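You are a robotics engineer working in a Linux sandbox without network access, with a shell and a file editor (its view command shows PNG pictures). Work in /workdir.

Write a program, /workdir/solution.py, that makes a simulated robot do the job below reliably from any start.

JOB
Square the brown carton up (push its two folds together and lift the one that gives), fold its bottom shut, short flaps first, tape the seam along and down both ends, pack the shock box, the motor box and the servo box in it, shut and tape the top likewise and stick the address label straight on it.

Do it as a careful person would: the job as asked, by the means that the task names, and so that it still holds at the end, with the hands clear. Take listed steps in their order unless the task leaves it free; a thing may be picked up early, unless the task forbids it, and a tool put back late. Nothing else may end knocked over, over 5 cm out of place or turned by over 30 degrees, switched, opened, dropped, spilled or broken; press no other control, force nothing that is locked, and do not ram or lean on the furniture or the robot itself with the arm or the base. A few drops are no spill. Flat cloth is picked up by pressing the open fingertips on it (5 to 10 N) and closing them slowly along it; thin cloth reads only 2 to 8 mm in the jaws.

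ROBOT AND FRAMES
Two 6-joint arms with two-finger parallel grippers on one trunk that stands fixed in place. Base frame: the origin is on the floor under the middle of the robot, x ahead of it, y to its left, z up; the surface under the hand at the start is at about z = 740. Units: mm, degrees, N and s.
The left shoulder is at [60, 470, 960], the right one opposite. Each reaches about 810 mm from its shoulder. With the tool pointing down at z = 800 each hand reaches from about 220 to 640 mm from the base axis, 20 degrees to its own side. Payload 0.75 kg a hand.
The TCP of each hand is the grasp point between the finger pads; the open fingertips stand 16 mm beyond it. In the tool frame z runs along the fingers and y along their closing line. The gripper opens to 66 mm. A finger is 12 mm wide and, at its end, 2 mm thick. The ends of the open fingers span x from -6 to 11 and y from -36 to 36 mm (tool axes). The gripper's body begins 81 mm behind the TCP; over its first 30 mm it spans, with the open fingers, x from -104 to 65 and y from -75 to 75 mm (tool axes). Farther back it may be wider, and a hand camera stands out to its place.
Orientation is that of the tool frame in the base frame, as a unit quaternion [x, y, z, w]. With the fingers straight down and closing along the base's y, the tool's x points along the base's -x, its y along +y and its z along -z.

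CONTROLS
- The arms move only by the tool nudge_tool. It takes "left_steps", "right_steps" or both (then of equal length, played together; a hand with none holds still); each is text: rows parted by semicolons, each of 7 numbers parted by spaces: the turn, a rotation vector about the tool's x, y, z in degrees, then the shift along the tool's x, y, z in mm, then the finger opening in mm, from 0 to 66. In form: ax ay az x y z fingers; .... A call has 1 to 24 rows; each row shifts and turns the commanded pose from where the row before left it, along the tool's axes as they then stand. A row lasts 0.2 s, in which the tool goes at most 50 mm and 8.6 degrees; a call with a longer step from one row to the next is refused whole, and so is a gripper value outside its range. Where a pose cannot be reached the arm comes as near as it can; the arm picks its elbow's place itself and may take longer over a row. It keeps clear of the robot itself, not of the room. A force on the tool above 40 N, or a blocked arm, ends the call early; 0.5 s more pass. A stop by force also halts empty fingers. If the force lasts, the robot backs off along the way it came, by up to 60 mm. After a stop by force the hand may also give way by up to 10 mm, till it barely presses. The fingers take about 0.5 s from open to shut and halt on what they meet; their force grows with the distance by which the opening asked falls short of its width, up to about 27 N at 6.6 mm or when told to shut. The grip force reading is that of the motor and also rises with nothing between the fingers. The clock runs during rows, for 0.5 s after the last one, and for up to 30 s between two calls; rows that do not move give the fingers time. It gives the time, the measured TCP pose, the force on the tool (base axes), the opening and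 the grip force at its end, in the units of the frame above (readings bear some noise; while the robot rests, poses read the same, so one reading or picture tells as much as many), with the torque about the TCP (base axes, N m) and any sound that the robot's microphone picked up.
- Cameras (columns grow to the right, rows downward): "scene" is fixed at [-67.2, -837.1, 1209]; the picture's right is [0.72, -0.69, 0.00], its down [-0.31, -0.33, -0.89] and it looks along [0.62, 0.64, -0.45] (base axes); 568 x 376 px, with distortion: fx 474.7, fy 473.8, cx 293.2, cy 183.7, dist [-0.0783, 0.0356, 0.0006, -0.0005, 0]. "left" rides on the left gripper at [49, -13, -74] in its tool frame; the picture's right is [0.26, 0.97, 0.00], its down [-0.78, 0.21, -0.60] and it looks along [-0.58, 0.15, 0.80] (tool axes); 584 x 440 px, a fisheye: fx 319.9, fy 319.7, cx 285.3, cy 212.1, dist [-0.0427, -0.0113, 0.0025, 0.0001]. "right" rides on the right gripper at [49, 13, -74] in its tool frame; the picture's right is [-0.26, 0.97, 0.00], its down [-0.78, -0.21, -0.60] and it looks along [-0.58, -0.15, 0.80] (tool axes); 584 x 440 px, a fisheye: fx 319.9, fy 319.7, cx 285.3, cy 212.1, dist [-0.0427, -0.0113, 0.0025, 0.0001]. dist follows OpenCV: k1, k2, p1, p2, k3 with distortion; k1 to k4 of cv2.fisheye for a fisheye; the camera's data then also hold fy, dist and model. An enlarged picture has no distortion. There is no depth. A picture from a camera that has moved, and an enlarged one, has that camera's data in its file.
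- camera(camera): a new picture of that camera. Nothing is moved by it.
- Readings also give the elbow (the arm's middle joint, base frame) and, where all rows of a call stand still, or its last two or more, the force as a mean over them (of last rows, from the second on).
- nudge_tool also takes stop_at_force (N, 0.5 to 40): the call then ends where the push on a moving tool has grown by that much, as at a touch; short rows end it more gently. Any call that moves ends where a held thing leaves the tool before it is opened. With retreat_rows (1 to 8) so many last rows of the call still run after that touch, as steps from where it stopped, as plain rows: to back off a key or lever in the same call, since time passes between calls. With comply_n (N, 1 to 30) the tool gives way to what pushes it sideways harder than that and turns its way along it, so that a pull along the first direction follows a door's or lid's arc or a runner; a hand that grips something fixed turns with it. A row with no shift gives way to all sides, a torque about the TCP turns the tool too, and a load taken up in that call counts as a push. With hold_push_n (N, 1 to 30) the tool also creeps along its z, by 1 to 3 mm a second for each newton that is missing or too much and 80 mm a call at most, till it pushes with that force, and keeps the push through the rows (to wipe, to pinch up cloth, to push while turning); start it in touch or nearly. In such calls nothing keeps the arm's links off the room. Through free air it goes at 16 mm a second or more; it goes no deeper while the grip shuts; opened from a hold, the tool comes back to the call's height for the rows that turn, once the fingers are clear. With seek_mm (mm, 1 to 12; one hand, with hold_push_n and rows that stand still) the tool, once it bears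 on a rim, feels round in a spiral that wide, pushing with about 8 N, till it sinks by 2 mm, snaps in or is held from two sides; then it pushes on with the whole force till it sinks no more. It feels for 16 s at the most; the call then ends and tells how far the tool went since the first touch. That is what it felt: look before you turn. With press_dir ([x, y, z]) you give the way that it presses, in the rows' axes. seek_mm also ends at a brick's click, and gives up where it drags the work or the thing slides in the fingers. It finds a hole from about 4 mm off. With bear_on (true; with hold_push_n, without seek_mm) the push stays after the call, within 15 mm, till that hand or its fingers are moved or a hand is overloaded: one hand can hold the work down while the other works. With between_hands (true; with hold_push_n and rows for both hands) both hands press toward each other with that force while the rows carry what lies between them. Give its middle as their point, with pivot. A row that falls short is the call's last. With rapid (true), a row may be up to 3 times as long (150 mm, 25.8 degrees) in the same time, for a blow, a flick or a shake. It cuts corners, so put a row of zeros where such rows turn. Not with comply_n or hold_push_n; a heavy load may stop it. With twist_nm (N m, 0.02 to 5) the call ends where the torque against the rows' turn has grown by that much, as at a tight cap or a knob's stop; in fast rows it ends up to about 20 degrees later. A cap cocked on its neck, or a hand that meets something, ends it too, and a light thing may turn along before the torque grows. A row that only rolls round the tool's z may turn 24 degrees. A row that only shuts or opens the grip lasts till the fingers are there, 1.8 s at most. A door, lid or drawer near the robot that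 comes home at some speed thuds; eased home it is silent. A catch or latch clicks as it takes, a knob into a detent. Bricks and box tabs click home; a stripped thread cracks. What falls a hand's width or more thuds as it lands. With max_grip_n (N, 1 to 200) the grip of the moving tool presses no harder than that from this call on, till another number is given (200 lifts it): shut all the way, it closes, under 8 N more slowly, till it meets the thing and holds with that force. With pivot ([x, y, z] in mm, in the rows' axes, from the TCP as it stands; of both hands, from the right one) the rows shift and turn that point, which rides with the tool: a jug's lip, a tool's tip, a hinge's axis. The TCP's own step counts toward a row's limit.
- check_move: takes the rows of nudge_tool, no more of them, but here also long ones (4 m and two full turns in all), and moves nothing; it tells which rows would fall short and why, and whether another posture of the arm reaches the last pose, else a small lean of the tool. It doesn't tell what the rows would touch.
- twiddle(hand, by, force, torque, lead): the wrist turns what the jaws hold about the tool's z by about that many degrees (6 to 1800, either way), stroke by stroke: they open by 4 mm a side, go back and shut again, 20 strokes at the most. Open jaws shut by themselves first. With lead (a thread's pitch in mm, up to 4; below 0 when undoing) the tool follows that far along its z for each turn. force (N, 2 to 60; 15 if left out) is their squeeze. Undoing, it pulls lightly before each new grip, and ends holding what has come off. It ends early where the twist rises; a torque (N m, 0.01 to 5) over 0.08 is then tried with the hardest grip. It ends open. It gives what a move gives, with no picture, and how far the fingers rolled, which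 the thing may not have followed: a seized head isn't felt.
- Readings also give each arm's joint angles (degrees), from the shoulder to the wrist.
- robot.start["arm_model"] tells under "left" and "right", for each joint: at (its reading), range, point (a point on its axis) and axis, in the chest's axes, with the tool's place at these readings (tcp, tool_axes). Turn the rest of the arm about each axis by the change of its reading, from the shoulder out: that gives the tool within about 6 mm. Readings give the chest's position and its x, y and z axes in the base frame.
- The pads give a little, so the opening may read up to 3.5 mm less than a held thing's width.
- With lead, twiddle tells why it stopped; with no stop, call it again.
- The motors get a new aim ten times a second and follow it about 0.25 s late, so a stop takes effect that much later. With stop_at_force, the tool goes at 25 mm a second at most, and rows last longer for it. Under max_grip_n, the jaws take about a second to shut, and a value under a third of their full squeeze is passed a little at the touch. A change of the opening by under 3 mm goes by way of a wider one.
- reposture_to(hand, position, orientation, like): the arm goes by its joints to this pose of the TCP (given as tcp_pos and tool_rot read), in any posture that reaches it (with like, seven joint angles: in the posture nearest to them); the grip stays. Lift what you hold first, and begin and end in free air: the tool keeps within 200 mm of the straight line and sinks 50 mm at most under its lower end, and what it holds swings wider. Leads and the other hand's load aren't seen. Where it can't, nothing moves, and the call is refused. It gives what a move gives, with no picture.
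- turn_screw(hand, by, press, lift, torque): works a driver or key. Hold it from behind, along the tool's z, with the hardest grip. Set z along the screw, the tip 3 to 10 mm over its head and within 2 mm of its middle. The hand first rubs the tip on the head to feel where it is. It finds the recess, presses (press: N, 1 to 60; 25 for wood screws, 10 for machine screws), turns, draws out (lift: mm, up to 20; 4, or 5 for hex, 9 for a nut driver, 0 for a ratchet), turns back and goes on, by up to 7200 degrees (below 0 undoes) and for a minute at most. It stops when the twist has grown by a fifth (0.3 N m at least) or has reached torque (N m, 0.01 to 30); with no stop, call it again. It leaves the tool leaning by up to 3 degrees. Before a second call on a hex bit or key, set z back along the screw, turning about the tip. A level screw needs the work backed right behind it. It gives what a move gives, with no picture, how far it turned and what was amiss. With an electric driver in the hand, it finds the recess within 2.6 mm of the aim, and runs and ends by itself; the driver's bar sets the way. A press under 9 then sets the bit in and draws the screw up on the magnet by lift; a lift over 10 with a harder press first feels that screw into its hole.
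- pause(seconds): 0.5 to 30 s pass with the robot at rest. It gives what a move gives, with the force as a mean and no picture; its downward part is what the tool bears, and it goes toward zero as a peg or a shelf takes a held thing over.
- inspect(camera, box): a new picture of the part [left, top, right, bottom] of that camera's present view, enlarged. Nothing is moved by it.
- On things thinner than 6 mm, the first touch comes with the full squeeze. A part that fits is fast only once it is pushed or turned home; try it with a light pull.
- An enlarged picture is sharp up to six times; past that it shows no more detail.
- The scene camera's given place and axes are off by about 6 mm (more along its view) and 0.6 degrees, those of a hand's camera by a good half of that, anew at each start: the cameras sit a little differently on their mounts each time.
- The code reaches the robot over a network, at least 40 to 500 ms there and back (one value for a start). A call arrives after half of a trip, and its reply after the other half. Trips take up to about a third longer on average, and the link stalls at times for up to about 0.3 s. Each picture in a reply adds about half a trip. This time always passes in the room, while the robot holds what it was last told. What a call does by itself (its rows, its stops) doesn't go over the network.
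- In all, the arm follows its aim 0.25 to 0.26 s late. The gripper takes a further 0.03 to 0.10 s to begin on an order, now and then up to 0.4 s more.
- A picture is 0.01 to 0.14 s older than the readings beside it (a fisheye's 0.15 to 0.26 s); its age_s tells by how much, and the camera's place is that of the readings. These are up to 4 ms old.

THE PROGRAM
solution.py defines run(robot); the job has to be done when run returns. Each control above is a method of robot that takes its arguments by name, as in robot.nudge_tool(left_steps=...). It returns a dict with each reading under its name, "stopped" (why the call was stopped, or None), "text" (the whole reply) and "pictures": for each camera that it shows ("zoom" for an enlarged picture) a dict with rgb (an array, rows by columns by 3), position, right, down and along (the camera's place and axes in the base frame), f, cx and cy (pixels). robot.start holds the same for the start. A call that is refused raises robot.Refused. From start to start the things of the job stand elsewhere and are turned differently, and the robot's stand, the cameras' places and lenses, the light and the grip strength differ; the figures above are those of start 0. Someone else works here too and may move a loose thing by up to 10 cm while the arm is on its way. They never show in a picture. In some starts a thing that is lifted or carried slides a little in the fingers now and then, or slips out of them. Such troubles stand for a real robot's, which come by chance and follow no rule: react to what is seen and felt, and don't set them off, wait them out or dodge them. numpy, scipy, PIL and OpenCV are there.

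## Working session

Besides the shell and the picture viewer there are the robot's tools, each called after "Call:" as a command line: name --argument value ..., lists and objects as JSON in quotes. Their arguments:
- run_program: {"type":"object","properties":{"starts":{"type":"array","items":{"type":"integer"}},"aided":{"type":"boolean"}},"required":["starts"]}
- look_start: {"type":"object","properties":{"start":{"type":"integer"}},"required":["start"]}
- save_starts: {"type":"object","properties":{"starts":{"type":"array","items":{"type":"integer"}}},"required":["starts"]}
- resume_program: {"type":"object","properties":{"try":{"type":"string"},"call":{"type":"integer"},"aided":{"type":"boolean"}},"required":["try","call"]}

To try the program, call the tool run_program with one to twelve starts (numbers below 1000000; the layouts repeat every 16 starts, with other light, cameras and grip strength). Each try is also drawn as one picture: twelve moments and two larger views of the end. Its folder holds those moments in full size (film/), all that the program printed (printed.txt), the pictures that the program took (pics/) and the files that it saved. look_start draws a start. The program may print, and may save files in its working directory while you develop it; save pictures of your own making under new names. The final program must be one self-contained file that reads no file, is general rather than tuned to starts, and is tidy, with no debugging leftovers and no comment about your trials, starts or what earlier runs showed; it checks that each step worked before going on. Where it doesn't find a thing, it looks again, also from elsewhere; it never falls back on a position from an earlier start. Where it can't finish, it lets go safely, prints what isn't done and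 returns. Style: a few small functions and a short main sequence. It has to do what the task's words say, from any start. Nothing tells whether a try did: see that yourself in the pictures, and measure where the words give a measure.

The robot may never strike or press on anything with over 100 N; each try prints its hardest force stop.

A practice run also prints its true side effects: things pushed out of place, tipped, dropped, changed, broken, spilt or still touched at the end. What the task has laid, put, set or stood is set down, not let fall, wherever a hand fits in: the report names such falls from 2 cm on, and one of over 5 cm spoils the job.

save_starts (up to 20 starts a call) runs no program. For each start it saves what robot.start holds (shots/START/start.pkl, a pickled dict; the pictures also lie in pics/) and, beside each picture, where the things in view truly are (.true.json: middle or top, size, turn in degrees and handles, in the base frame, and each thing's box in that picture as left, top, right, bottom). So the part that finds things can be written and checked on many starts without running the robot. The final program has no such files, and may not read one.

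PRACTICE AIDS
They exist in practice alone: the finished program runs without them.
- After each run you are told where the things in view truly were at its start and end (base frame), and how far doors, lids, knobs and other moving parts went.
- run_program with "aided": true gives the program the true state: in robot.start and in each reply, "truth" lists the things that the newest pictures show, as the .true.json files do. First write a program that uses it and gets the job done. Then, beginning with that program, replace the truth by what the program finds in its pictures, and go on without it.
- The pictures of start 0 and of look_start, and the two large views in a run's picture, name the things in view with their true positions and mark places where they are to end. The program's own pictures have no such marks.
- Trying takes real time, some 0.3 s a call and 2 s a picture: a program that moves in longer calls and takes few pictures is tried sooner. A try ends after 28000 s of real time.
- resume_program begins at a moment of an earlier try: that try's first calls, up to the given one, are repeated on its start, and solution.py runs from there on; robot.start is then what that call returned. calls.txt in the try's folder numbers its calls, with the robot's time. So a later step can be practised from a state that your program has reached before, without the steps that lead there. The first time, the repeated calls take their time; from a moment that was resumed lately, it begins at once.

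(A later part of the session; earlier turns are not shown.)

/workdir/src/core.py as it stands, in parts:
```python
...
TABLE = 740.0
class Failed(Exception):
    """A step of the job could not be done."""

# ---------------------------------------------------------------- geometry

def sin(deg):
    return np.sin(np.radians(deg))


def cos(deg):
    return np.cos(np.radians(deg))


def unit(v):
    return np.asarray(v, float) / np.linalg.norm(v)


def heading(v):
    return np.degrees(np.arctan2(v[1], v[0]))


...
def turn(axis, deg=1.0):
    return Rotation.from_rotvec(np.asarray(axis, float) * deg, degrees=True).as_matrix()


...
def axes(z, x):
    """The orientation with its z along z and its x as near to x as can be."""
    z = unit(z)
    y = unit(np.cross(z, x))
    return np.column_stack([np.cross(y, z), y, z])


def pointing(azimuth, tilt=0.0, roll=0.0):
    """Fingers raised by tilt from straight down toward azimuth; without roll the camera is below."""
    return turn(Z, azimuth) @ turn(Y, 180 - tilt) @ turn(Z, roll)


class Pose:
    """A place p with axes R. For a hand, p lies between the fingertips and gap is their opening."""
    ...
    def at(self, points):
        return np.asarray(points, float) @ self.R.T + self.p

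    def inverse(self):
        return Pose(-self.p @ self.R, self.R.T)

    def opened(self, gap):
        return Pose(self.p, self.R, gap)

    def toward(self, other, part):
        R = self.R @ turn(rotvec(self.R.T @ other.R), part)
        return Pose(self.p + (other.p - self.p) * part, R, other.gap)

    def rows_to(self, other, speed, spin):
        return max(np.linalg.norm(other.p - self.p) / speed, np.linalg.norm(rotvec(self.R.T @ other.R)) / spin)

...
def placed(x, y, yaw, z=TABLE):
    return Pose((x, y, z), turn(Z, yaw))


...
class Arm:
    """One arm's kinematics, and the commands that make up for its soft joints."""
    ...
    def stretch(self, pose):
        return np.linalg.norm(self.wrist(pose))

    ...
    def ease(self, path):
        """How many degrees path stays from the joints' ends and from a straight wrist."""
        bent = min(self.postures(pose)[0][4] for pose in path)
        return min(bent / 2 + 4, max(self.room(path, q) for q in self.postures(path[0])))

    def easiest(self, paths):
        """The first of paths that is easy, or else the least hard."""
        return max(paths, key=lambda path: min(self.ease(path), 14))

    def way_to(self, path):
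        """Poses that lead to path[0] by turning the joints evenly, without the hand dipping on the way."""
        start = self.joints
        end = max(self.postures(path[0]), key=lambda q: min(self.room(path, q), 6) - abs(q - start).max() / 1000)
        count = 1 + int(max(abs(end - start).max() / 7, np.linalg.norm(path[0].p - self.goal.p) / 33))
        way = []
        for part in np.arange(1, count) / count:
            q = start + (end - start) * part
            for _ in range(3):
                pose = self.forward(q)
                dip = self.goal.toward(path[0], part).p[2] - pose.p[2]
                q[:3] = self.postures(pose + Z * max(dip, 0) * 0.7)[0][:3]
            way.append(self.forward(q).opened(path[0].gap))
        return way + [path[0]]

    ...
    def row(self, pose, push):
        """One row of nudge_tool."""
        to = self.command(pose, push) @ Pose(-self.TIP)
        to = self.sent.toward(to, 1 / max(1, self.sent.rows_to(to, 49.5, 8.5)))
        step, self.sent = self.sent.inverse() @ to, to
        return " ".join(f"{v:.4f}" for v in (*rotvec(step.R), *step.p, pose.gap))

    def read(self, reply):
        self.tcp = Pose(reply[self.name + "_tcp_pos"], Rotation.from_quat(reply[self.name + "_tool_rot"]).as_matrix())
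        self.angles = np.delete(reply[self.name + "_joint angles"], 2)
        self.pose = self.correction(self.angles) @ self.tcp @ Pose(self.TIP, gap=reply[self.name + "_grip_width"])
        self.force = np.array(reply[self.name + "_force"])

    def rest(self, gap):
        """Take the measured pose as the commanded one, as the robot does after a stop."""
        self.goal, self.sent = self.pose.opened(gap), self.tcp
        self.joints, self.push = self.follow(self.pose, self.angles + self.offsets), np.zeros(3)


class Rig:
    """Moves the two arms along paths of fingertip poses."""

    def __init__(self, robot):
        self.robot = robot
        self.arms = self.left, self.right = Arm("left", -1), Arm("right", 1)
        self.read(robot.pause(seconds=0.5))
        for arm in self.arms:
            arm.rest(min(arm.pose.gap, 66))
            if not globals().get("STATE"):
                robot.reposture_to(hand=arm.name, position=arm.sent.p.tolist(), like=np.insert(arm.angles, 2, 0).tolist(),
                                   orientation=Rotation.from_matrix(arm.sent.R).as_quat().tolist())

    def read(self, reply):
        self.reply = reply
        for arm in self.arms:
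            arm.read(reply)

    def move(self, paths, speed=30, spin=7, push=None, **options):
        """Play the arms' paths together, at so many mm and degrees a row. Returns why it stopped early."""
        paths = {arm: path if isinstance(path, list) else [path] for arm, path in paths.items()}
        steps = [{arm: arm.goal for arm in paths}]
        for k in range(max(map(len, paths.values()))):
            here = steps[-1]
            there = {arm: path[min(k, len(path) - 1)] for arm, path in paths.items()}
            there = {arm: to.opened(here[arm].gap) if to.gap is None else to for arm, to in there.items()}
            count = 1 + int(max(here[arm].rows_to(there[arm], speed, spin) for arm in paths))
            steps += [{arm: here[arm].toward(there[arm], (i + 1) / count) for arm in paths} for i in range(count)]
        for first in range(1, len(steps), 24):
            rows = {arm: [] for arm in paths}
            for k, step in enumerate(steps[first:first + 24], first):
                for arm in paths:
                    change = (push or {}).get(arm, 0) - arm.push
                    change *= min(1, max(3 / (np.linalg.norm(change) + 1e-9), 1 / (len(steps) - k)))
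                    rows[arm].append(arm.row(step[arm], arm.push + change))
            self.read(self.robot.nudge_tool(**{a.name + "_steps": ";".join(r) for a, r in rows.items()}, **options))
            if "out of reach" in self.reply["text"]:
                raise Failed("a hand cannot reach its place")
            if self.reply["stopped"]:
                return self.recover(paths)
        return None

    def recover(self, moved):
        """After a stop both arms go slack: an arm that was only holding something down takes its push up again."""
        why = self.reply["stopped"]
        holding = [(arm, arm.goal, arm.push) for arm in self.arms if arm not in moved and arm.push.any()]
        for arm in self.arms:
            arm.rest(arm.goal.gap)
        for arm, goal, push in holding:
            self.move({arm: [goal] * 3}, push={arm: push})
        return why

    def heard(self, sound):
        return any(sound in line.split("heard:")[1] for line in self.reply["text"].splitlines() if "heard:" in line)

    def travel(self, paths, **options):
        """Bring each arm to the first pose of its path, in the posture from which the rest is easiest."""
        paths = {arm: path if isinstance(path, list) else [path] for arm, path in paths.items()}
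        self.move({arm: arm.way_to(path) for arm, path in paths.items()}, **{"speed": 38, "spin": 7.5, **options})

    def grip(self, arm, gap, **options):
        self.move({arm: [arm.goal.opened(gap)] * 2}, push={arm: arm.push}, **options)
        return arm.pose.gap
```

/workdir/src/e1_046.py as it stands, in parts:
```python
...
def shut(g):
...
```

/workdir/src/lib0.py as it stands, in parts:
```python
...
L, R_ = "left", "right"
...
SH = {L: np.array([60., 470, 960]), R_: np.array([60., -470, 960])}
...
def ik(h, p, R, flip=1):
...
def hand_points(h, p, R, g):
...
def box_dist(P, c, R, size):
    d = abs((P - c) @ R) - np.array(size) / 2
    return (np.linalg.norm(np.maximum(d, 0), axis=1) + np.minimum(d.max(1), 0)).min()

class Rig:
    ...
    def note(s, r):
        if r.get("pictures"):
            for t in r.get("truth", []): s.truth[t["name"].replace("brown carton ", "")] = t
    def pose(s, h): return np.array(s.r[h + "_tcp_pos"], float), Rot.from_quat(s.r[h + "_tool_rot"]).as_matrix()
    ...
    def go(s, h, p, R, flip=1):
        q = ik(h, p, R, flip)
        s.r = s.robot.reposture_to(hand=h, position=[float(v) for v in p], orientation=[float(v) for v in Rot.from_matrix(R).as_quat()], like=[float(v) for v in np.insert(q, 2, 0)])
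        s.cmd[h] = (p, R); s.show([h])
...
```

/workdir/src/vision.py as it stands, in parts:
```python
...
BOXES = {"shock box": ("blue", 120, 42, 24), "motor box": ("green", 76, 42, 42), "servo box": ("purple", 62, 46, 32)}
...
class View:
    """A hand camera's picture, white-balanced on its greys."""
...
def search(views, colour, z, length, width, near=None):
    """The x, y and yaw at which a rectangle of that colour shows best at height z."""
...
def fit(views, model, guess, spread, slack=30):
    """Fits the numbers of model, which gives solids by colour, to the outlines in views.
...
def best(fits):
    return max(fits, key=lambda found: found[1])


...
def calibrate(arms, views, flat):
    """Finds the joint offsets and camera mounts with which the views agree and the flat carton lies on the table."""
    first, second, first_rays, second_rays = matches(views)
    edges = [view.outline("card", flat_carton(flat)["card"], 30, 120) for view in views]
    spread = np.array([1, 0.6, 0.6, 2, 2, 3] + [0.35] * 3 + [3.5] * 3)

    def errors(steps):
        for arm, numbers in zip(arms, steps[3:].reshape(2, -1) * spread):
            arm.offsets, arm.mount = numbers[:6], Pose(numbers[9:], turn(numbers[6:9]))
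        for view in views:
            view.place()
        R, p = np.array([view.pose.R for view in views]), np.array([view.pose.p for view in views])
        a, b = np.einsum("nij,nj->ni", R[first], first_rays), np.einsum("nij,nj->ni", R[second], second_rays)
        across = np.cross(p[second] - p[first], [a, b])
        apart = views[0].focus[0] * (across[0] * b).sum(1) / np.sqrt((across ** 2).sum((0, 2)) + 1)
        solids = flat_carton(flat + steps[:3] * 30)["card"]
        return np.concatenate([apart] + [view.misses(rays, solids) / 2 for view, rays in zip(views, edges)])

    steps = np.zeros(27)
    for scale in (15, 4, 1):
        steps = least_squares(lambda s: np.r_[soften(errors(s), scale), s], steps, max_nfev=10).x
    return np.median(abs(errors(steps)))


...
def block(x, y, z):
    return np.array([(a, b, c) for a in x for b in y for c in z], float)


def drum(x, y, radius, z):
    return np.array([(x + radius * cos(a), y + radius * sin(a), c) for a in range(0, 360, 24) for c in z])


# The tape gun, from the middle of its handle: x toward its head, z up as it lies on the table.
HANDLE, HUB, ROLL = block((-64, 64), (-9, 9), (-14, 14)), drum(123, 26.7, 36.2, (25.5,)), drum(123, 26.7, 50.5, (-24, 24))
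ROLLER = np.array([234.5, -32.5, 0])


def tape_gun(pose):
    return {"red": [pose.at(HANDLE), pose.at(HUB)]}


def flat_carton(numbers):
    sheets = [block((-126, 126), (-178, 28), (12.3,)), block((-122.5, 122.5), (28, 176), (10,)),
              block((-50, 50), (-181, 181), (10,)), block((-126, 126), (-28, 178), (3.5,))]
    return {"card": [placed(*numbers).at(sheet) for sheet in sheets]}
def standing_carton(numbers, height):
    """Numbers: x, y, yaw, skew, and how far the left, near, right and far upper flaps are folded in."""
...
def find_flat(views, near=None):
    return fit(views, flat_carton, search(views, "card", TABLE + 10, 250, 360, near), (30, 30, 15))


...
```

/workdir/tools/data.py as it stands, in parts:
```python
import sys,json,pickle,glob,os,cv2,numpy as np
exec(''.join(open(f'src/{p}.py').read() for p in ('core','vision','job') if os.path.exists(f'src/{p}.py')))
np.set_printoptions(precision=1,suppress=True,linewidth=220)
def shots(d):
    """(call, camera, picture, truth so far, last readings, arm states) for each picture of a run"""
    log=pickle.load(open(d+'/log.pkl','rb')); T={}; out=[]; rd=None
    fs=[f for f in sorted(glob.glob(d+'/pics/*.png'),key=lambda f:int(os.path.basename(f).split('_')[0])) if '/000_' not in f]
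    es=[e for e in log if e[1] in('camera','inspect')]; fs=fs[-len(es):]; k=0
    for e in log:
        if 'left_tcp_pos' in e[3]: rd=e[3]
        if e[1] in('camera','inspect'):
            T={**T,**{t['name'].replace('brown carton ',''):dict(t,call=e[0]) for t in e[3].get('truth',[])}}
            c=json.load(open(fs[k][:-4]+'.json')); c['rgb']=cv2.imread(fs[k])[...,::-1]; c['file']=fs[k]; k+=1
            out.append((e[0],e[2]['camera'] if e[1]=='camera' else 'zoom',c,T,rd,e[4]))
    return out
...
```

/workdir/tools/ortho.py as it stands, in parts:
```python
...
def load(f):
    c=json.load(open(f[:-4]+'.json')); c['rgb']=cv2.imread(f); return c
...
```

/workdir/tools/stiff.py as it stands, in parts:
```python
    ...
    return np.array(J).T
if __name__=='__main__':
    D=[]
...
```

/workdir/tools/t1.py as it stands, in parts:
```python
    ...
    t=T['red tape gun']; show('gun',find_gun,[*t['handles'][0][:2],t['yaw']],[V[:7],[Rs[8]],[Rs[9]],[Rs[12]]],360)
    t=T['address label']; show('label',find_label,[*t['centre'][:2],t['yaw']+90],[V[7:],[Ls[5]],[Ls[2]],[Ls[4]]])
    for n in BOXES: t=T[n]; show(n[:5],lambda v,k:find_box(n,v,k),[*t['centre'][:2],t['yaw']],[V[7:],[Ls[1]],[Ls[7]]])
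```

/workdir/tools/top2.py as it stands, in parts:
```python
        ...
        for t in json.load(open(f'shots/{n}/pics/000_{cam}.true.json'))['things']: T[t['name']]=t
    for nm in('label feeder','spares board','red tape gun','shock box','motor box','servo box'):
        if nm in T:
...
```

View /workdir/tmp/m.jpg

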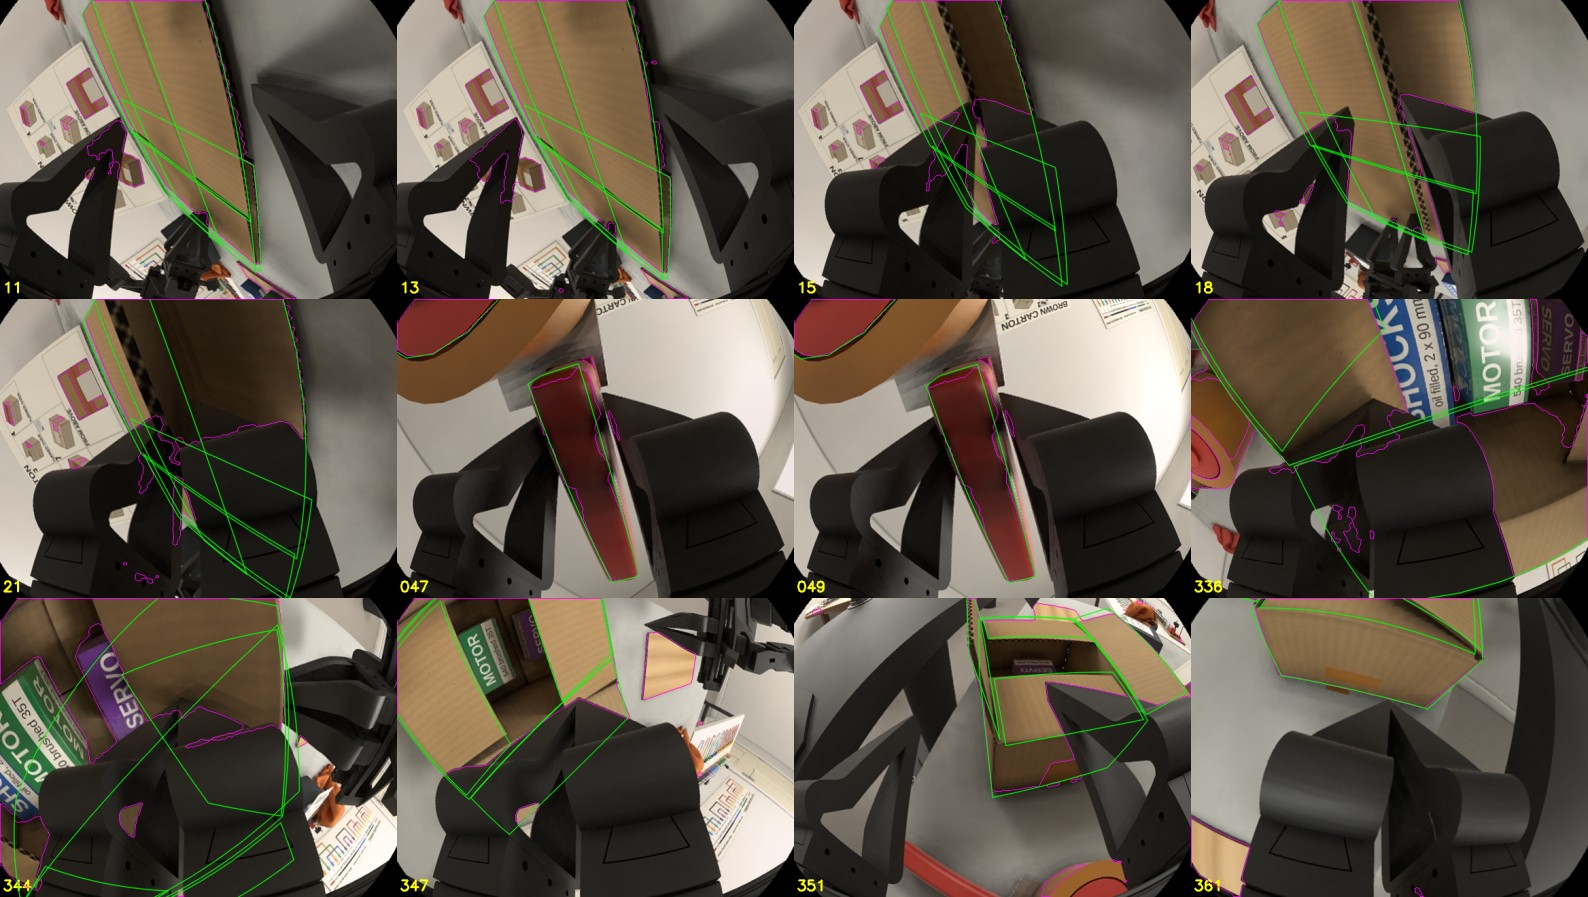

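```bash
cd /workdir && python3 - <<'E'
c=open('src/core.py').read()
a=c.index('    def easiest(self'); b=c.index('    def way_to(')
c=c[:a]+c[b:]
a=c.index('class Rig:')
c=c[:a]+'''class Rig:
    """Moves the two arms along paths of fingertip poses."""

    def __init__(self, robot):
        self.robot = robot
        self.arms = self.left, self.right = Arm("left", -1), Arm("right", 1)
        self.wait(0.5)
        for arm in self.arms:
            self.reset(arm, min(arm.pose.gap, 66))

    def read(self, reply):
        self.reply = reply
        for arm in self.arms:
            arm.read(reply)

    def wait(self, seconds):
        self.read(self.robot.pause(seconds=seconds))

    def reset(self, arm, gap):
        """Make the robot's commanded pose the measured one."""
        arm.rest(gap)
        self.robot.reposture_to(hand=arm.name, position=arm.sent.p.tolist(), like=np.insert(arm.angles, 2, 0).tolist(),
                                orientation=Rotation.from_matrix(arm.sent.R).as_quat().tolist())

    def move(self, paths, speed=30, spin=7, push=None):
        """Play the arms' paths together, at so many mm and degrees a row, building up each arm's push on the way."""
        paths = {arm: path if isinstance(path, list) else [path] for arm, path in paths.items()}
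        steps = [{arm: arm.goal for arm in paths}]
        for k in range(max(map(len, paths.values()))):
            here = steps[-1]
            there = {arm: path[min(k, len(path) - 1)] for arm, path in paths.items()}
            there = {arm: to.opened(here[arm].gap) if to.gap is None else to for arm, to in there.items()}
            count = 1 + int(max(here[arm].rows_to(there[arm], speed, spin) for arm in paths))
            steps += [{arm: here[arm].toward(there[arm], (i + 1) / count) for arm in paths} for i in range(count)]
        for first in range(1, len(steps), 24):
            rows = {arm: [] for arm in paths}
            for k, step in enumerate(steps[first:first + 24], first):
                for arm in paths:
                    change = (push or {}).get(arm, 0) - arm.push
                    change *= min(1, max(3 / (np.linalg.norm(change) + 1e-9), 1 / (len(steps) - k)))
                    rows[arm].append(arm.row(step[arm], arm.push + change))
            self.read(self.robot.nudge_tool(**{arm.name + "_steps": ";".join(rows[arm]) for arm in paths}))
            self.check_reply(paths)

    def check_reply(self, moved):
        """After a stop both arms go slack: an arm that was only holding something down takes its push up again."""
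        why = self.reply["stopped"]
        if why:
            holding = [(arm, arm.goal, arm.push) for arm in self.arms if arm not in moved and arm.push.any()]
            for arm in self.arms:
                arm.rest(arm.goal.gap)
            for arm, goal, push in holding:
                self.move({arm: [goal] * 3}, push={arm: push})
            raise Failed(why)
        if "out of reach" in self.reply["text"]:
            short = max(np.linalg.norm(arm.pose.p - arm.goal.p) for arm in moved)
            for arm in moved:
                self.reset(arm, arm.goal.gap)
            require(short < 15, "a hand cannot reach its place")

    def heard(self, sound):
        return any(sound in line.split("heard:")[1] for line in self.reply["text"].splitlines() if "heard:" in line)

    def travel(self, paths, speed=38, spin=7.5, push=None):
        """Bring each arm to the first pose of its path, in the posture from which the rest is easiest."""
        self.move({arm: arm.way_to(path) for arm, path in paths.items()}, speed, spin, push)

    def grip(self, arm, gap):
        self.move({arm: [arm.goal.opened(gap)] * 2}, push={arm: arm.push})

    def check_hold(self, arm, least, most, thing):
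        require(least < arm.pose.gap < most, f"the {arm.name} hand does not hold the {thing}")


'''
c=c.replace('''

# ---------------------------------------------------------------- geometry''','''

def require(condition, complaint):
    if not condition:
        raise Failed(complaint)


# ---------------------------------------------------------------- geometry''')
open('src/core.py','w').write(c)
s=open('src/vision.py').read()
s=s.replace('''HANDLE, HUB, ROLL = block((-64, 64), (-9, 9), (-14, 14)), drum(123, 26.7, 36.2, (25.5,)), drum(123, 26.7, 50.5, (-24, 24))
ROLLER = np.array([234.5, -32.5, 0])


def tape_gun(pose):
    return {"red": [pose.at(HANDLE), pose.at(HUB)]}
''','''ROLLER = np.array([234.5, -32.5, 0])
HANDLE = block((-64, 64), (-9, 9), (-14, 14))
GUN_SIDE = {"red": [HANDLE, drum(123, 26.7, 36.2, (25.5,))]}
GUN_FRONT = {"red": [HANDLE], "amber": [drum(123, 26.7, 50.5, (-24, 24)), block((150, 235), (-10,), (-24, 24)),
                                        drum(*ROLLER[:2], 12, (-24, 24))]}


def tape_gun(pose, parts=GUN_SIDE):
    return {colour: [pose.at(solid) for solid in solids] for colour, solids in parts.items()}
''')
s=s.rstrip()+'''


FINDERS = {"flat carton": find_flat, "tape gun": find_gun, "address label": find_label,
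           **{name: functools.partial(find_box, name) for name in BOXES}}


'''
open('src/vision.py','w').write(s)
E
cat > src/job.py <<'E'
# ---------------------------------------------------------------- the bench

UPSIDE_DOWN, UPRIGHT = 171, 101    # the height of the standing carton's upper creases
NEAR, FAR = 1, -1    # its long sides, and their places among its flaps
GRIPPER = np.vstack([block((-35, 17), range(-75, 76, 25), (-112, -88)), block((62,), (-24, 24), (-106, -82)),
                     block((-107,), (-22, 22), (-148, -108)), block((-30, 30), (-30, 30), (-240, -170))])
BULK = {"tape gun": ((-65, -45, -50), (250, 80, 58)), "address label": ((-57, -62, -50), (88, 62, 76)),
        **{name: ((-a / 2, -b / 2, -50), (a / 2, b / 2, c + 6)) for name, (_, a, b, c) in BOXES.items()}}
# For the first look round, by the left and the right hand: a place on the table, how to point, and from how far.
SURVEY = [(((400, 130), (-45, 0, 0), 430), ((500, -500), (0, 0, 0), 400)),
          (((540, 80), (-15, 40, -90), 380), ((440, -270), (20, 0, 0), 430)),
          (((400, 130), (-20, 20, 0), 330), ((520, -250), (0, 40, -90), 330)),
          (((540, 90), (-10, 35, 90), 350), ((440, -270), (50, 20, -170), 430)),
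          (((440, -200), (-60, 25, 0), 430), ((520, -80), (50, 25, 0), 430)),
          (((440, -200), (-64, 50, 90), 430), ((440, -270), (90, 20, 0), 430)),
          (((420, -150), (-76, 55, 180), 430), ((440, -270), (95, 45, 90), 430))]


def sight(arm, target, R, distance, lean=1.0):
    """The pose from which the hand's camera has target between the fingertips or, with less lean, ahead of them."""
    camera = np.array([46, 13 * arm.signs[0], -90])
    return Pose(target + R @ (distance * unit(camera * (lean, lean, 1)) - camera), R, 66)


class Bench(Rig):
    """Keeps track of where things are. The carton's frame has x along the seam, to the left, and y toward the robot."""

    def __init__(self, robot):
        super().__init__(robot)
        self.places, self.views = {}, []
        self.gun_home = self.work = self.carton = self.skew = self.flaps = None

    def clearance(self, points, but=None):
        least = 1000
        for name in BULK.keys() & self.places.keys() - {but}:
            inside = self.places[name].inverse().at(points)
            least = min(least, np.maximum(BULK[name][0] - inside, inside - BULK[name][1]).max(1).min())
        return least

    def merit(self, arm, path):
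        return min(arm.ease(path), self.clearance(np.vstack([pose.at(GRIPPER) for pose in path])), 14)

    def choose(self, arm, paths):
        """The first of paths that is well clear of the joints' ends and of the things around, or else the best."""
        rated = []
        for path in paths:
            rated.append((path, self.merit(arm, path)))
            if rated[-1][1] == 14:
                break
        return best(rated)[0]

    def see(self, *arms):
        self.wait(0.5)
        self.views = [View(self.robot.camera(camera=arm.name)["pictures"][arm.name], arm) for arm in arms]
        return self.views

    def look_round(self):
        views = []
        for pair in SURVEY:
            self.travel({arm: [sight(arm, (*place, TABLE), pointing(*way), distance)]
                         for arm, (place, way, distance) in zip(self.arms, pair)})
            views += self.see(*self.arms)
        return views

    def survey(self):
        """Calibrate the arms, find the things, and pick a place for the carton where each hand reaches one end."""
        views = self.look_round()
        require(calibrate(self.arms, views, find_flat(views[1::2])[0]) < 1.5, "the hands' views do not agree")
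        for name, finder in FINDERS.items():
            numbers, quality = finder(views)
            require(quality > 0.15, f"the {name} is not in sight")
            self.places[name] = placed(*numbers)
        self.gun_home = self.places["tape gun"]
        room = block((-130, -50, 50, 130), (-125, -60, 0, 90), (0,))
        self.work = max((placed(375, y, 116) for y in range(-210, -296, -5)),
                        key=lambda place: min(self.clearance(place.at(room), "tape gun"), 20))

    def find(self, name, arm, roll=0):
        """Look at a thing afresh, from above, and from elsewhere if need be."""
        last = self.places[name]
        target = last.at((60, 10, 30) if name == "tape gun" else (0, 0, 30))
        aim = heading(target - arm.shoulder)
        for swing, more in ((0, 0), (25, 90), (-25, 90)):
            distance = more + (300 if name in BOXES else 380)
            self.travel({arm: self.choose(arm, ([sight(arm, target, pointing(aim + swing + skew, tilt, roll), distance, 0.7)]
                                                for tilt in range(roll // 9, 70, 10) for skew in (0, 20, -20)))})
            numbers, quality = FINDERS[name](self.see(arm), None if swing else last.p)
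            if quality > 0.6:
                self.places[name] = placed(*numbers)
                return self.places[name]
        raise Failed(f"the {name} is not in sight")

    def end(self, arm, carton=None):
        """The middle of the upper crease at the arm's end of the carton, with x pointing inward."""
        return (carton or self.carton) @ Pose(R=turn(Z, 180 * (arm is self.left))) @ Pose(-104 * X)

    def locate(self, *arms):
        """Look at the standing carton from its ends, and measure its place, its skew and its flaps."""
        arms, height = arms or self.arms, self.carton.p[2] - TABLE
        guess = np.array([*self.carton.p[:2], self.carton.yaw, 0, *self.flaps])
        spread = (30, 30, 15, 4 if len(arms) > 1 else 1, 15, 15, 15, 15)
        for distance, shifts in ((420, (0,)), (520, (0, 70, -70))):
            self.travel({arm: self.choose(arm, ([sight(arm, self.carton.p, self.end(arm).R @ pointing(skew, tilt, 180), distance, 0.8)]
                                                for tilt in (66, 74, 58) for skew in (0, -15, 15, -30, -45))) for arm in arms})
            views = self.see(*arms)
            numbers, quality = best(fit(views, lambda n: standing_carton(n, height), guess + np.r_[x, y, np.zeros(6)], spread, 60)
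                                    for x in shifts for y in shifts)
            if quality > 0.5:
                self.carton, self.skew, self.flaps = placed(*numbers[:3], TABLE + height), numbers[3], numbers[4:]
                return
        raise Failed("the carton does not stand as it should")

    def park(self, arm):
        side = arm.signs[0]
        self.travel({arm: [Pose((340, -60 - 440 * side, 1020), pointing(10 * side - 15, 20), 66)]})

    def let_go(self, arm):
        """Lower what the hand holds till it rests, open the fingers and draw back."""
        while arm.goal.gap == 0 and arm.pose.gap > 1.5 and arm.pose.p[2] - 8 < arm.goal.p[2] > TABLE + 12:
            self.move({arm: arm.goal + Z * -8})
        self.grip(arm, min(max(arm.pose.gap, 0) + 12, 66))
        out = arm.goal + (Z * 20 - arm.goal.R[:, 2] * 45)
        self.move({arm: self.choose(arm, ([out, out + Z * rise] for rise in (120, 70, 20)))}, 15)

    def attempt(self, step, *arms, times=3):
        """Do a step; when it fails, get the hands clear and begin it again."""
        for left in reversed(range(times)):
            try:
                return step()
            except Failed as why:
                print("Trouble:", why)
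                for arm in arms or self.arms:
                    self.let_go(arm)
                if not left:
                    raise


# ---------------------------------------------------------------- squaring the carton up

def pressing(bench, arm, sheet, spots):
    """A pose in which the open fingertips press on one of these spots of the flat carton."""
    return bench.choose(arm, ([Pose(spot, pointing(heading(spot - arm.shoulder) + skew, tilt), 66)]
                              for spot in sheet.at(spots) for tilt in (0, 20, 34, 44) for skew in (0, 20, -20)))[0]


def slide_into_reach(bench):
    """Drag the flat carton to where the right hand gets at its near edge and the left hand at its left fold."""
    arm = bench.right
    rim = block(range(-126, 127, 42), (-181, 181), (0,))
    goal = max((placed(465, y, -3) for y in range(-180, -350, -10)), key=lambda place: min(bench.clearance(place.at(rim)), 40))
    for _ in range(4):
        sheet = bench.find("flat carton", arm)
        if abs(sheet.p - goal.p).max() < 18 and abs(sheet.yaw - goal.yaw) < 7:
            return sheet
        hand = sheet.inverse() @ pressing(bench, arm, sheet, [(0, -10, 10)])
        bench.travel({arm: [sheet @ hand + Z * 70, goal @ hand]})
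        bench.move({arm: sheet @ hand}, 12)
        bench.move({arm: [sheet @ hand] * 3 + [goal @ hand] * 2}, 8, 3, {arm: -7 * Z})
        bench.move({arm: [arm.goal, arm.goal + Z * 70]}, 20)
    raise Failed("the flat carton does not slide")


def pinch_upper_flap(bench, height):
    """Hook the upper of the near flaps up with a fingertip, then pinch it by its crease. Returns the left fold."""
    left, right = bench.arms
    sheet = slide_into_reach(bench)
    hold = pressing(bench, left, sheet, [(-20, 70, 9), (-30, 110, 9), (-70, 130, 9), (-85, 150, 9)])

    def at_edge(x, z):
        return sheet @ Pose((x, -68, z), pointing(0, 52, -90)) @ Pose(35 * Y * np.sign(pointing(0, 52, -90)[2, 1]), gap=66)

    def on_flap(out, angle, tilt, gap):
        return sheet @ Pose((-51 - out * cos(angle), -68, 10.5 + out * sin(angle)), pointing(0, tilt, -90), gap)

    bench.travel({left: [hold + Z * 90, hold], right: [at_edge(-142, 100), at_edge(-142, 0), on_flap(70, 58, 36, 0)]})
    bench.move({left: hold, right: at_edge(-142, 12)}, 14)
    bench.move({left: [hold] * 5, right: at_edge(-142, -5)}, 3, push={left: -18 * Z})
    table = (right.pose.p - right.goal.p)[2] - 5
    bench.move({right: [at_edge(-142, table + height), at_edge(-120, table + height)]}, 4)
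    bench.grip(right, 0)
    bench.check_hold(right, 1, 7, "flap")
    sheet += sheet.R @ (5 * X)
    bench.move({right: [on_flap(70, 30, 48, 0), on_flap(70, 45, 42, 0), on_flap(70, 58, 36, 0)]}, 6)
    bench.grip(right, 24)
    bench.move({right: [on_flap(55, 55, 40, 24), on_flap(35, 42, 48, 24), on_flap(15, 45, 50, 20)]}, 6)
    bench.grip(right, 0)
    bench.check_hold(right, 1, 4.5, "flap")
    bench.move({left: [hold, hold + Z * 70, hold + (-80, 200, 200)]}, 25)
    return sheet @ Pose(182 * Y)


def square_up(bench, height):
    """Stand the flat carton on one fold and push the other toward it till the tube opens, then stand it on end."""
    arm = bench.right
    bench.park(bench.left)
    fold = pinch_upper_flap(bench, height)

    def holding(foot, raised, opened, slant):
        across, normal = turn(X, opened - raised) @ -Y, turn(X, opened - raised) @ Z
        ahead = X * cos(slant) - normal * sin(slant)
        return fold @ Pose(foot + turn(X, -raised) @ Y * -152 + across * 98 - X * 51 - ahead * 15, axes(ahead, across))

    foot = np.array([0, -150, 3])
    bench.move({arm: [holding(foot * k / 8 + Z * min(24, 14 * k), 2 + 13.5 * k, 2, max(10, 40 - 6 * k)) for k in range(1, 9)]}, 25, 6)
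    bench.move({arm: [holding(foot, 110 + 0.35 * a, a, max(10, a - 124)) for a in (2, 20, 45, 75, 105, 130, 144)]}, 10, 4)
    bench.wait(7)
    bench.move({arm: [holding(foot, 152, 120, 15), holding(foot, 142, 90, 15), holding(foot + Z * 60, 130, 90, 15)]}, 20)
    bench.check_hold(arm, 1, 4.5, "carton")
    hand = Pose((7, -76, 65), axes(-Z * cos(10) + Y * sin(10), -X))
    way = [Pose(bench.work.p + (15 + a, 0, 125 * cos(a) + 75 * sin(a) + 40 + a * 0.3), turn(Z, 105 - a / 6) @ turn(X, -a)) @ hand
           for a in (90, 70, 50, 30, 15, 0)]
    bench.move({arm: way}, 20)
    bench.move({arm: way[-1] + Z * -38}, 5)
    bench.check_hold(arm, 1, 4.5, "carton")
    bench.grip(arm, 34)
    bench.move({arm: way[-1] + Z * 50}, 20)
    bench.carton, bench.flaps = placed(*bench.work.p[:2] + (15, 0), 105, TABLE + UPSIDE_DOWN), np.array([0, 0, 0, -15.0])
    bench.locate()


# ---------------------------------------------------------------- flaps

def fork(side, angle, depth, gap, tilt, lag=0, out=52):
    """From an end of the carton: the fingers on both faces of a long flap that is folded in by angle."""
    flap = Pose((0, 75 * side, 3.5), turn(X, angle * side)) @ Pose((depth, 0, out), turn(X, lag * side))
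    return flap @ Pose(Y * side * gap / 2 * (lag > 0), pointing(0, tilt, 180), gap)


def on_short(angle, out):
    """From an end of the carton: a point on the outer face of the short flap."""
    return turn(Y, angle) @ (-4, 0, out)


def fold_short_flaps(bench):
    """Fold both short flaps in, and crease each well past shut so that it stays down."""
    left, right = bench.arms
    bench.locate()
    carton, ends = bench.carton, {arm: bench.end(arm) for arm in bench.arms}

    def poke(arm, angle, out, tilt):
        return Pose(ends[arm].at(on_short(angle, out)) - carton.R @ Y * 12, carton.R @ turn(X, -10) @ pointing(0, tilt, 90), 0)

    def arc(flap):
        start = min(flap, 30) - 26
        return [(start + 20, 150), (start, 100), (start, 62), (start / 2, 60), (0, 60), (30, 58), (60, 55), (92, 52)]

    def backing(out, z):
        return ends[left] @ Pose((-3 - out, 12, z), pointing(-12, 48, 180), 0)

    paths = {left: bench.choose(left, ([ends[left] @ Pose(on_short(*spot), pointing(skew, tilt, 180), 0) for spot in arc(bench.flaps[0])]
                                       for tilt in (50, 58, 44) for skew in (-12, -22, 0))),
             right: [poke(right, *spot, 52 - max(0, spot[0] - 80)) for spot in arc(bench.flaps[2])]}
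    bench.travel(paths)
    bench.move({arm: path[1:3] for arm, path in paths.items()}, 20)
    bench.move({arm: path[3:5] for arm, path in paths.items()}, 10)
    bench.move({arm: path[5:] for arm, path in paths.items()}, 8, push={left: -7 * Z, right: -5 * Z})
    bench.move({right: [poke(right, 110, 50, 30), poke(right, 130, 48, 15), poke(right, 152, 45, 0)]}, 8, push={right: carton.R @ (-5, 0, -5)})
    bench.wait(8)
    bench.move({right: [poke(right, 110, 50, 10), poke(right, 70, 60, 10)]}, 15)
    bench.move({left: [left.goal + Z * 50] + [Pose(backing(*spot).p, left.goal.R) for spot in ((30, 40), (20, -35), (0, -35))]}, 15)
    bench.move({right: [right.goal + Z * 45, poke(left, 30, 70, 40)]})
    bench.move({right: [poke(left, *spot) for spot in ((60, 56, 38), (92, 52, 34), (110, 50, 30), (130, 48, 30), (146, 45, 25))]},
               8, push={right: carton.R @ (5, 0, -5)})
    bench.wait(8)
    bench.move({right: [poke(left, 110, 50, 30), poke(left, 70, 60, 35), poke(left, 45, 140, 35)],
                left: Pose(backing(60, 10).p, left.goal.R)}, 15)
    bench.flaps[::2] = 90
    bench.locate()
    require(min(bench.flaps[::2]) > 60, "a short flap has sprung back")


def fold_long_flap(bench, side, yaw):
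    """Pinch a long flap, bring the carton to its place by it, and roll it shut. Returns the way to let go."""
    arm, start = bench.right, bench.flaps[side]
    placed_anew = placed(*bench.work.p[:2], yaw, bench.carton.p[2])
    here, there = bench.end(arm), bench.end(arm, placed_anew)
    wide = 66 if start < 20 else 40
    path = bench.choose(arm, (
        [here @ fork(side, start, -30, wide, tilt) + Z * 70, here @ fork(side, start, -25, wide, tilt)]
        + [here @ fork(side, start, 30, wide * part, tilt) for part in (1, 0.75, 0.5, 0.3, 0.15, 0, 0)]
        + [here @ fork(side, start * part, 30, 0, tilt) for part in (0.7, 0.35, 0)]
        + [there @ fork(side, angle, 30, 0, tilt) for angle in (0, 20, 40, 60, 76, 60)]
        + [there @ fork(side, 57, depth, 18, tilt) for depth in (30, -30)] for tilt in (70, 62, 78)))
    bench.travel({arm: path})
    bench.move({arm: path[1:9]}, 18)
    bench.check_hold(arm, 1, 6, "flap")
    bench.move({arm: path[9:13]}, 8, 4)
    bench.move({arm: path[13:17]}, 8, 5, {arm: -4 * Z})
    bench.wait(6)
    bench.check_hold(arm, 1, 8, "flap")
    bench.carton, bench.flaps[side] = placed_anew, 74
    return path[17:]


def hold_long_flaps_shut(bench):
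    """Fold the long flaps, and hold them down with the left hand's fingers astride the seam."""
    left, right = bench.arms
    bench.move({right: fold_long_flap(bench, NEAR, 100)}, 12, 5)
    bench.flaps[NEAR] = 42
    bench.locate()
    release = fold_long_flap(bench, FAR, bench.work.yaw)
    bench.locate(left)
    spots = (-40, -16, 110), (55, -16, 80), (55, -16, 48), (55, 0, 27), (55, 0, 11)
    path = bench.choose(left, ([bench.end(left) @ Pose(spot, pointing(0, tilt), 62) for spot in spots] for tilt in (48, 54, 60)))
    bench.travel({left: path})
    bench.move({left: path[1]})
    bench.move({left: path[2:4]}, 6, push={left: -4 * Z})
    bench.move({right: release}, 10, 5)
    bench.move({left: path[4]}, 6, push={left: -16 * Z})
    bench.flaps[:] = 90
    bench.locate(right)
    require(min(bench.flaps) > 60, "a long flap has sprung back")


def spread_flaps(bench):
    """Bend the upper flaps outward, each hand pulling against the other, to make room for packing."""
    left, right = bench.arms

    def hook(angle, out, gap, tilt, roll):
        return Pose(turn(Y, angle) @ Z * out, pointing(0, tilt, roll)) @ Pose(-np.sign(roll) * gap / 2 * Y, gap=gap)

    arc = (10, 150, 66), (22, 65, 66), (0, 58, 66), (-25, 55, 50), (-50, 54, 30), (-80, 53, 30), (-40, 54, 30), (-20, 110, 30)
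    paths = {arm: bench.choose(arm, ([bench.end(arm) @ hook(*spot, tilt, roll) for spot in arc]
                                     for tilt in (45, 38, 55) for roll in (90, -90))) for arm in bench.arms}
    bench.travel(paths)
    bench.move({arm: path[1:6] for arm, path in paths.items()}, 9)
    bench.wait(7)
    bench.move({arm: path[6:] for arm, path in paths.items()}, 12)
    bench.flaps[::2] = -44
    bench.locate()
    placed_anew = bench.work + Z * UPRIGHT
    bends = {right: [(-12, 0, 0), (-25, 0, 0), (-15, 34, 0)],
             left: [(-25, 0, 0), (-50, 0, 0), (-60, 20, 12), (-80, 34, 40), (-106, 34, 71), (-55, 34, 15)]}

    def way(arm, tilt):
        here, there = bench.end(arm), bench.end(arm, placed_anew)
        path = [here @ fork(1, 0, 30, 50, tilt, out=115)] + [here @ fork(1, 0, 30, gap, tilt) for gap in (50, 35, 20, 10, 0, 0)]
        path += [there @ fork(1, angle, 30, gap, tilt, lag) for angle, gap, lag in [(0, 0, 0)] + bends[arm]]
        return path + [there @ fork(1, 0.85 * bends[arm][-1][0], 20, 34, tilt, bends[arm][-1][2], 115)]

    paths = {arm: bench.choose(arm, (way(arm, tilt) for tilt in (48, 42, 58))) for arm in bench.arms}
    bench.travel(paths)
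    bench.move({arm: path[1:7] for arm, path in paths.items()}, 12)
    for arm in bench.arms:
        bench.check_hold(arm, 1, 6, "flap")
    bench.move({arm: path[7] for arm, path in paths.items()}, 8, 3)
    bench.move({arm: path[8:10] for arm, path in paths.items()}, 8, 5, {right: -6 * Z})
    bench.move({left: paths[left][10:13]}, 6, push={left: -4 * Z})
    bench.wait(7)
    for arm in bench.arms:
        bench.move({arm: paths[arm][-2:]}, 12)
    bench.carton, bench.flaps[1::2] = placed_anew, (-9, -63)
    bench.locate()
    require(bench.flaps[FAR] < -40, "the far flap has sprung back")


# ---------------------------------------------------------------- taping

def gun_grip(droop, along=0, aside=0):
    """The hand on the gun's handle, in the gun's frame. The gun may droop between the pads, and slide."""
    return Pose((42 + along, 0, aside - 15.7), turn(Y, -droop)) @ Pose((3, 0, -1.3), pointing(0, 0, 180), 0)


def rolling(bench, grip, *spots):
    """Hand poses that put the roller so far along the seam and so high above it, with the gun leaning so much."""
    return [bench.carton @ Pose((along, 0, up + 5), turn(Y, lean) @ axes(Y, -Z)) @ Pose(-ROLLER) @ grip for along, up, lean in spots]


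def at_gun(bench, place, gap):
    grip = place @ Pose(29 * Z) @ gun_grip(0)
    return bench.choose(bench.right, ([grip @ Pose(R=turn(Z, skew), gap=gap) + Z * up for up in (230, 150, 60, 0)]
                                      for skew in (0, 6, -6, 10, -10)))


def take_gun(bench):
    """Pick the gun up, hang it before the carton's right end and measure how it sits in the hand."""
    left, right = bench.arms
    path = at_gun(bench, bench.find("tape gun", right, 180), 55)
    bench.travel({right: path[1:]})
    bench.move({right: path[2:]}, 15)
    bench.grip(right, 0)
    bench.check_hold(right, 12, 26, "tape gun")
    bench.move({right: right.goal + Z * 80}, 10)
    bench.move({right: right.goal + Z * (bench.carton.p[2] - 690)}, 20, push={right: 4 * Z})
    numbers = (30, 0, 0)
    for arm, parts in ((right, GUN_SIDE), (left, GUN_FRONT)):
        path = rolling(bench, gun_grip(*numbers), (-155, 50, -12), (-140, -60, -12), (0, 12, -15), (136, 12, 50), (117, -72, 55))
        bench.travel({right: path}, 25, 6, {right: 4 * Z})
        numbers, quality = fit(bench.see(arm), lambda n: tape_gun(right.pose @ gun_grip(*n).inverse(), parts), numbers, (15, 8, 5), 100)
        require(quality > 0.1, "the tape gun hangs askew")
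    bench.check_hold(right, 12, 26, "tape gun")
    return gun_grip(*numbers)


def run_tape(bench, grip):
    """Roll the tape up the right end, along the seam and down the left end, and tip the blade in to cut it."""
    left, right = bench.arms
    right.point = grip.inverse().at(ROLLER)

    def roll(speed, push, *spots):
        bench.move({right: rolling(bench, grip, *spots)}, speed, 4, {right: bench.carton.R @ push})

    def until(sound, push, spots):
        for spot in spots:
            roll(5, push, spot)
            if bench.heard(sound):
                break
        return spot[0]

    roll(15, (0, 0, 4), (-150, 45, -12), (-145, -60, -12))
    wall = until("rip", (0, 0, 4), [(along, -60, -12) for along in range(-132, -100, 4)]) + 3
    roll(5, (1, 0, 6), (wall, -58, -12), (wall, -5, -12), (wall, 20, -14))
    roll(4, (0, 0, 5), (wall + 14, 20, -16))
    roll(4, (0, 0, -2), (wall + 17, 12, -16), (-75, 12, -16))
    roll(6, (1, 0, -2), (5, 12, -15))
    aside = bench.choose(left, ([bench.end(left) @ Pose((32, 58, 9), pointing(-22, tilt)) @ Pose(33 * Y, gap=66)] for tilt in (50, 58)))[0]
    bench.move({left: [left.goal + Z * 22, aside + Z * 22]}, 10)
    bench.move({left: aside}, 8, push={left: -12 * Z})
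    roll(6, (0, 0, -2), (60, 12, 5), (95, 12, 25))
    roll(4, (0, 0, 4), (112, 15, 38), (136, 12, 50), (136, -28, 55))
    wall = until("rip", (0, 0, 4), [(along, -28, 55) for along in range(132, 100, -4)]) - 3
    roll(4, (-1, 0, 3), (wall, -30, 55), (wall, -72, 55))
    until("snap", (-1, 0, 3), [(wall, -72, lean) for lean in range(45, 9, -7)])
    roll(6, (0, 0, 4), (wall + 40, -67, 30))
    roll(20, (0, 0, 4), (170, 50, 25), (0, 60, 0), (-180, 80, -10))


def put_gun_back(bench):
    arm = bench.right
    arm.point = np.zeros(3)
    path = at_gun(bench, bench.gun_home, 0)
    bench.travel({arm: path}, 25, 6, {arm: 4 * Z})
    bench.move({arm: path[1:]}, 12)
    bench.grip(arm, 55)
    bench.move({arm: arm.goal + Z * 200})
    bench.places["tape gun"] = bench.gun_home


def seal(bench):
    hold_long_flaps_shut(bench)
    run_tape(bench, bench.attempt(lambda: take_gun(bench), bench.right))
    put_gun_back(bench)
    bench.move({bench.left: [bench.left.goal, bench.left.goal + Z * 35, bench.left.goal + (-30, 70, 100)]}, 15)
    bench.locate()
    require(min(bench.flaps) > 70, "the tape does not hold the flaps")


# ---------------------------------------------------------------- turning over, packing, labelling

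def quarter_turn(bench, start, low, high):
    """Squeeze the carton between the hands and roll it away from the robot, about an axis low and then high over the table."""
    lifts = [(0, 0), (0, 14)] + [(angle, 16) for angle in range(15, 91, 15)] + [(90, 0)]
    middles = [start.toward(bench.work, a / 90) @ Pose(Z * (low * cos(a) + high * sin(a) + up), turn(X, a)) for a, up in lifts]
    paths = {arm: bench.choose(arm, ([bench.end(arm, middle @ Pose(R=turn(X, -lead))) @ Pose(-7 * X, pointing(0, tilt, roll), 20)
                                      for middle in middles] for tilt in tilts))
             for arm, lead, roll, tilts in ((bench.left, 56, 0, (35, 45, 55, 28, 62)), (bench.right, 48, 180, (47, 40, 54)))}

    def inward(arm, k):
        return unit(middles[k].p - paths[arm][k].p)

    def apart(k, out, up):
        return {arm: path[k] + (Z * up - inward(arm, k) * out) for arm, path in paths.items()}

    bench.travel({arm: [pose] + paths[arm] for arm, pose in apart(0, 50, 90).items()})
    bench.move(apart(0, 18, 0), 15)
    bench.move(apart(0, 0, 0), 5)
    bench.move({arm: [path[0]] * 4 + path[1:] for arm, path in paths.items()}, 8, 4, {arm: 9 * inward(arm, 4) for arm in paths})
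    bench.move({arm: [path[-1]] * 3 for arm, path in paths.items()})
    bench.move(apart(-1, 40, 10), 15)
    bench.move(apart(4, 50, 90))


def turn_over(bench):
    quarter_turn(bench, bench.carton + Z * -UPSIDE_DOWN, 112, 77)
    quarter_turn(bench, bench.work, 77, 67)
    bench.carton, bench.flaps = bench.work + Z * UPRIGHT, np.zeros(4)
    bench.locate()


def at_box(bench, arm, name, place):
    """The way down to a box. The right hand takes it as it will hold it in the carton."""
    gap = BOXES[name][2] + 18
    place = place @ Pose(R=turn(Z, 180 * (place.R[:, 0] @ (place.p - arm.shoulder) < 0)))
    if arm is bench.right:
        grips = [Pose((8, 0, 15), pointing(0, 4), gap)]
    else:
        grips = [Pose(15 * Z, pointing(0, tilt), gap) for tilt in (15,)]
    return bench.choose(arm, ([place @ grip + Z * up for up in (110, 60, 0)] for grip in grips))


def take_box(bench, arm, name, path):
    width = BOXES[name][2]
    bench.travel({arm: path})
    bench.move({arm: path[1:3]}, 14)
    bench.grip(arm, 0)
    bench.check_hold(arm, width - 6, width + 3, name)
    bench.move({arm: arm.goal + Z * 60}, 15)
    bench.check_hold(arm, width - 6, width + 3, name)


def bring_box_nearer(bench, name):
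    """The left hand sets a box down on a free spot that the right hand reaches."""
    left, right = bench.arms
    _, length, width, _ = BOXES[name]
    bench.park(right)
    place = bench.find(name, left)
    room = block(np.linspace(-length / 2, length / 2, 5), (-width / 2 - 20, 0, width / 2 + 20), (0,))

    def merit(spot):
        from_carton = (abs(bench.carton.inverse().at(spot.at(room))[:, :2]) - (165, 110)).max(1).min()
        reach = min(590 - arm.stretch(Pose(spot.p + Z * 110, pointing(spot.yaw + half, tilt)))
                    for arm, half, tilt in ((left, 0, 15), (right, 180, 4)))
        return min(bench.clearance(spot.at(room), name), from_carton, reach)

    spot = max((placed(x, y, yaw) for x in range(335, 480, 15) for y in range(-90, 70, 15) for yaw in (-60, -90, -30)), key=merit)
    down = [pose.opened(0) for pose in at_box(bench, left, name, spot)[1:]]
    take_box(bench, left, name, at_box(bench, left, name, place) + down)
    bench.move({left: down}, 16)
    bench.grip(left, width + 18)
    bench.places[name] = spot
    bench.move({left: left.goal + Z * 80})


def pack(bench, name, along, lean):
    """Put a box in the carton, so far along it, with the hand leaning away from the nearer end."""
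    arm, width = bench.right, BOXES[name][2]
    if bench.merit(arm, at_box(bench, arm, name, bench.places[name])) < 3:
        bring_box_nearer(bench, name)
    bench.locate()
    bench.park(bench.left)
    take_box(bench, arm, name, at_box(bench, arm, name, bench.find(name, arm)))
    spots = (0, 215, 0), (0.8 * along, 130, lean), (along, 70, lean), (along, 17 + width / 2 * sin(abs(lean)), lean)
    way = [bench.carton @ Pose((x, -8, z - UPRIGHT), turn(Y, slant) @ pointing(-90, 4)) for x, z, slant in spots]
    bench.move({arm: [(arm.goal + Z * 90).toward(way[0], 0.05), (arm.goal + Z * 145).toward(way[0], 0.25), way[0]]}, 25)
    bench.move({arm: way}, 12, 4)
    bench.check_hold(arm, width - 6, width + 3, name)
    bench.grip(arm, width + 9)
    bench.move({arm: way[::-1]}, 20)
    del bench.places[name]


def stick_label(bench):
    """Peel the label off by its overhang, lay it along the top of the carton and press it down with the other hand."""
    bench.park(bench.right)
    feeder = bench.find("address label", bench.left)
    middle = bench.carton @ Pose((0, -18, 7))
    peel = (-100, 100, 40), (-85, 0, 40), (-47, 0, 40), (-47, 0, 20), (-47, 0, 0), (-47, 0, 0), (-44, 30, 0), (-35, 70, 0), (-35, 150, 0)
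    lay = (-28, 120, 0), (-28, 55, 0), (-36, 40, 3), (-43, 20, 7), (-46, 5, 10)
    tops = {arm: bench.end(arm, middle) @ Pose(104 * X) for arm in bench.arms}
    paths = {arm: bench.choose(arm, (
        [feeder @ Pose((x, 0, 75 + z), pointing(skew, 77, roll), gap) for x, z, gap in peel]
        + [top @ Pose((x, 0, z), turn(Y, dip) @ pointing(skew, 77, roll), 0) for x, z, dip in lay]
        for skew in (0, -20, 20) for roll in (90, -90))) for arm, top in tops.items()}
    holder, presser = sorted(bench.arms, key=lambda arm: -bench.merit(arm, paths[arm]))
    path, top = paths[holder], tops[holder]

    def dab(x, up):
        return top @ Pose((x, 0, up), pointing(180, 35 if presser is bench.right else 55), 30)

    def press(*places):
        for x in places:
            bench.move({presser: [presser.goal + Z * 15, dab(x, 15)]}, 12)
            bench.move({presser: dab(x, 0)}, 5, push={presser: -6 * Z})

    bench.park(presser)
    bench.travel({holder: path})
    bench.move({holder: path[1]})
    bench.move({holder: path[2:9]}, 8)
    bench.travel({holder: path[9:]}, 20)
    bench.move({holder: path[10:]}, 6)
    bench.travel({presser: [dab(90, 70), dab(-48, 0)]})
    press(45, 10)
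    bench.grip(holder, 8)
    bench.move({holder: holder.goal + top.R @ (-40, 0, 3)}, 5)
    bench.move({holder: holder.goal + top.R @ (-60, 0, 80)})
    press(-20, -48)
    bench.move({presser: [presser.goal + Z * 20, dab(40, 120)]}, 15)
    bench.locate()


class Job(Bench):
    pass
E
cat > src/dbg.py <<'E'


# ---- development aids (not part of the final program)
import pickle, sys, time, traceback
np.set_printoptions(precision=1, suppress=True, linewidth=200)
def freeze(o):
    if isinstance(o, Pose): return ("P", o.p.tolist(), np.asarray(o.R).tolist(), None if o.gap is None else float(o.gap))
    if isinstance(o, np.ndarray): return ("A", o.tolist())
    if isinstance(o, dict): return {k: freeze(v) for k, v in o.items()}
    if isinstance(o, (np.floating, np.integer)): return float(o)
    return o
def thaw(o):
    if isinstance(o, tuple) and o and o[0] == "P": return Pose(o[1], np.array(o[2]), o[3])
    if isinstance(o, tuple) and o and o[0] == "A": return np.array(o[1])
    if isinstance(o, dict): return {k: thaw(v) for k, v in o.items()}
    return o
def state(g):
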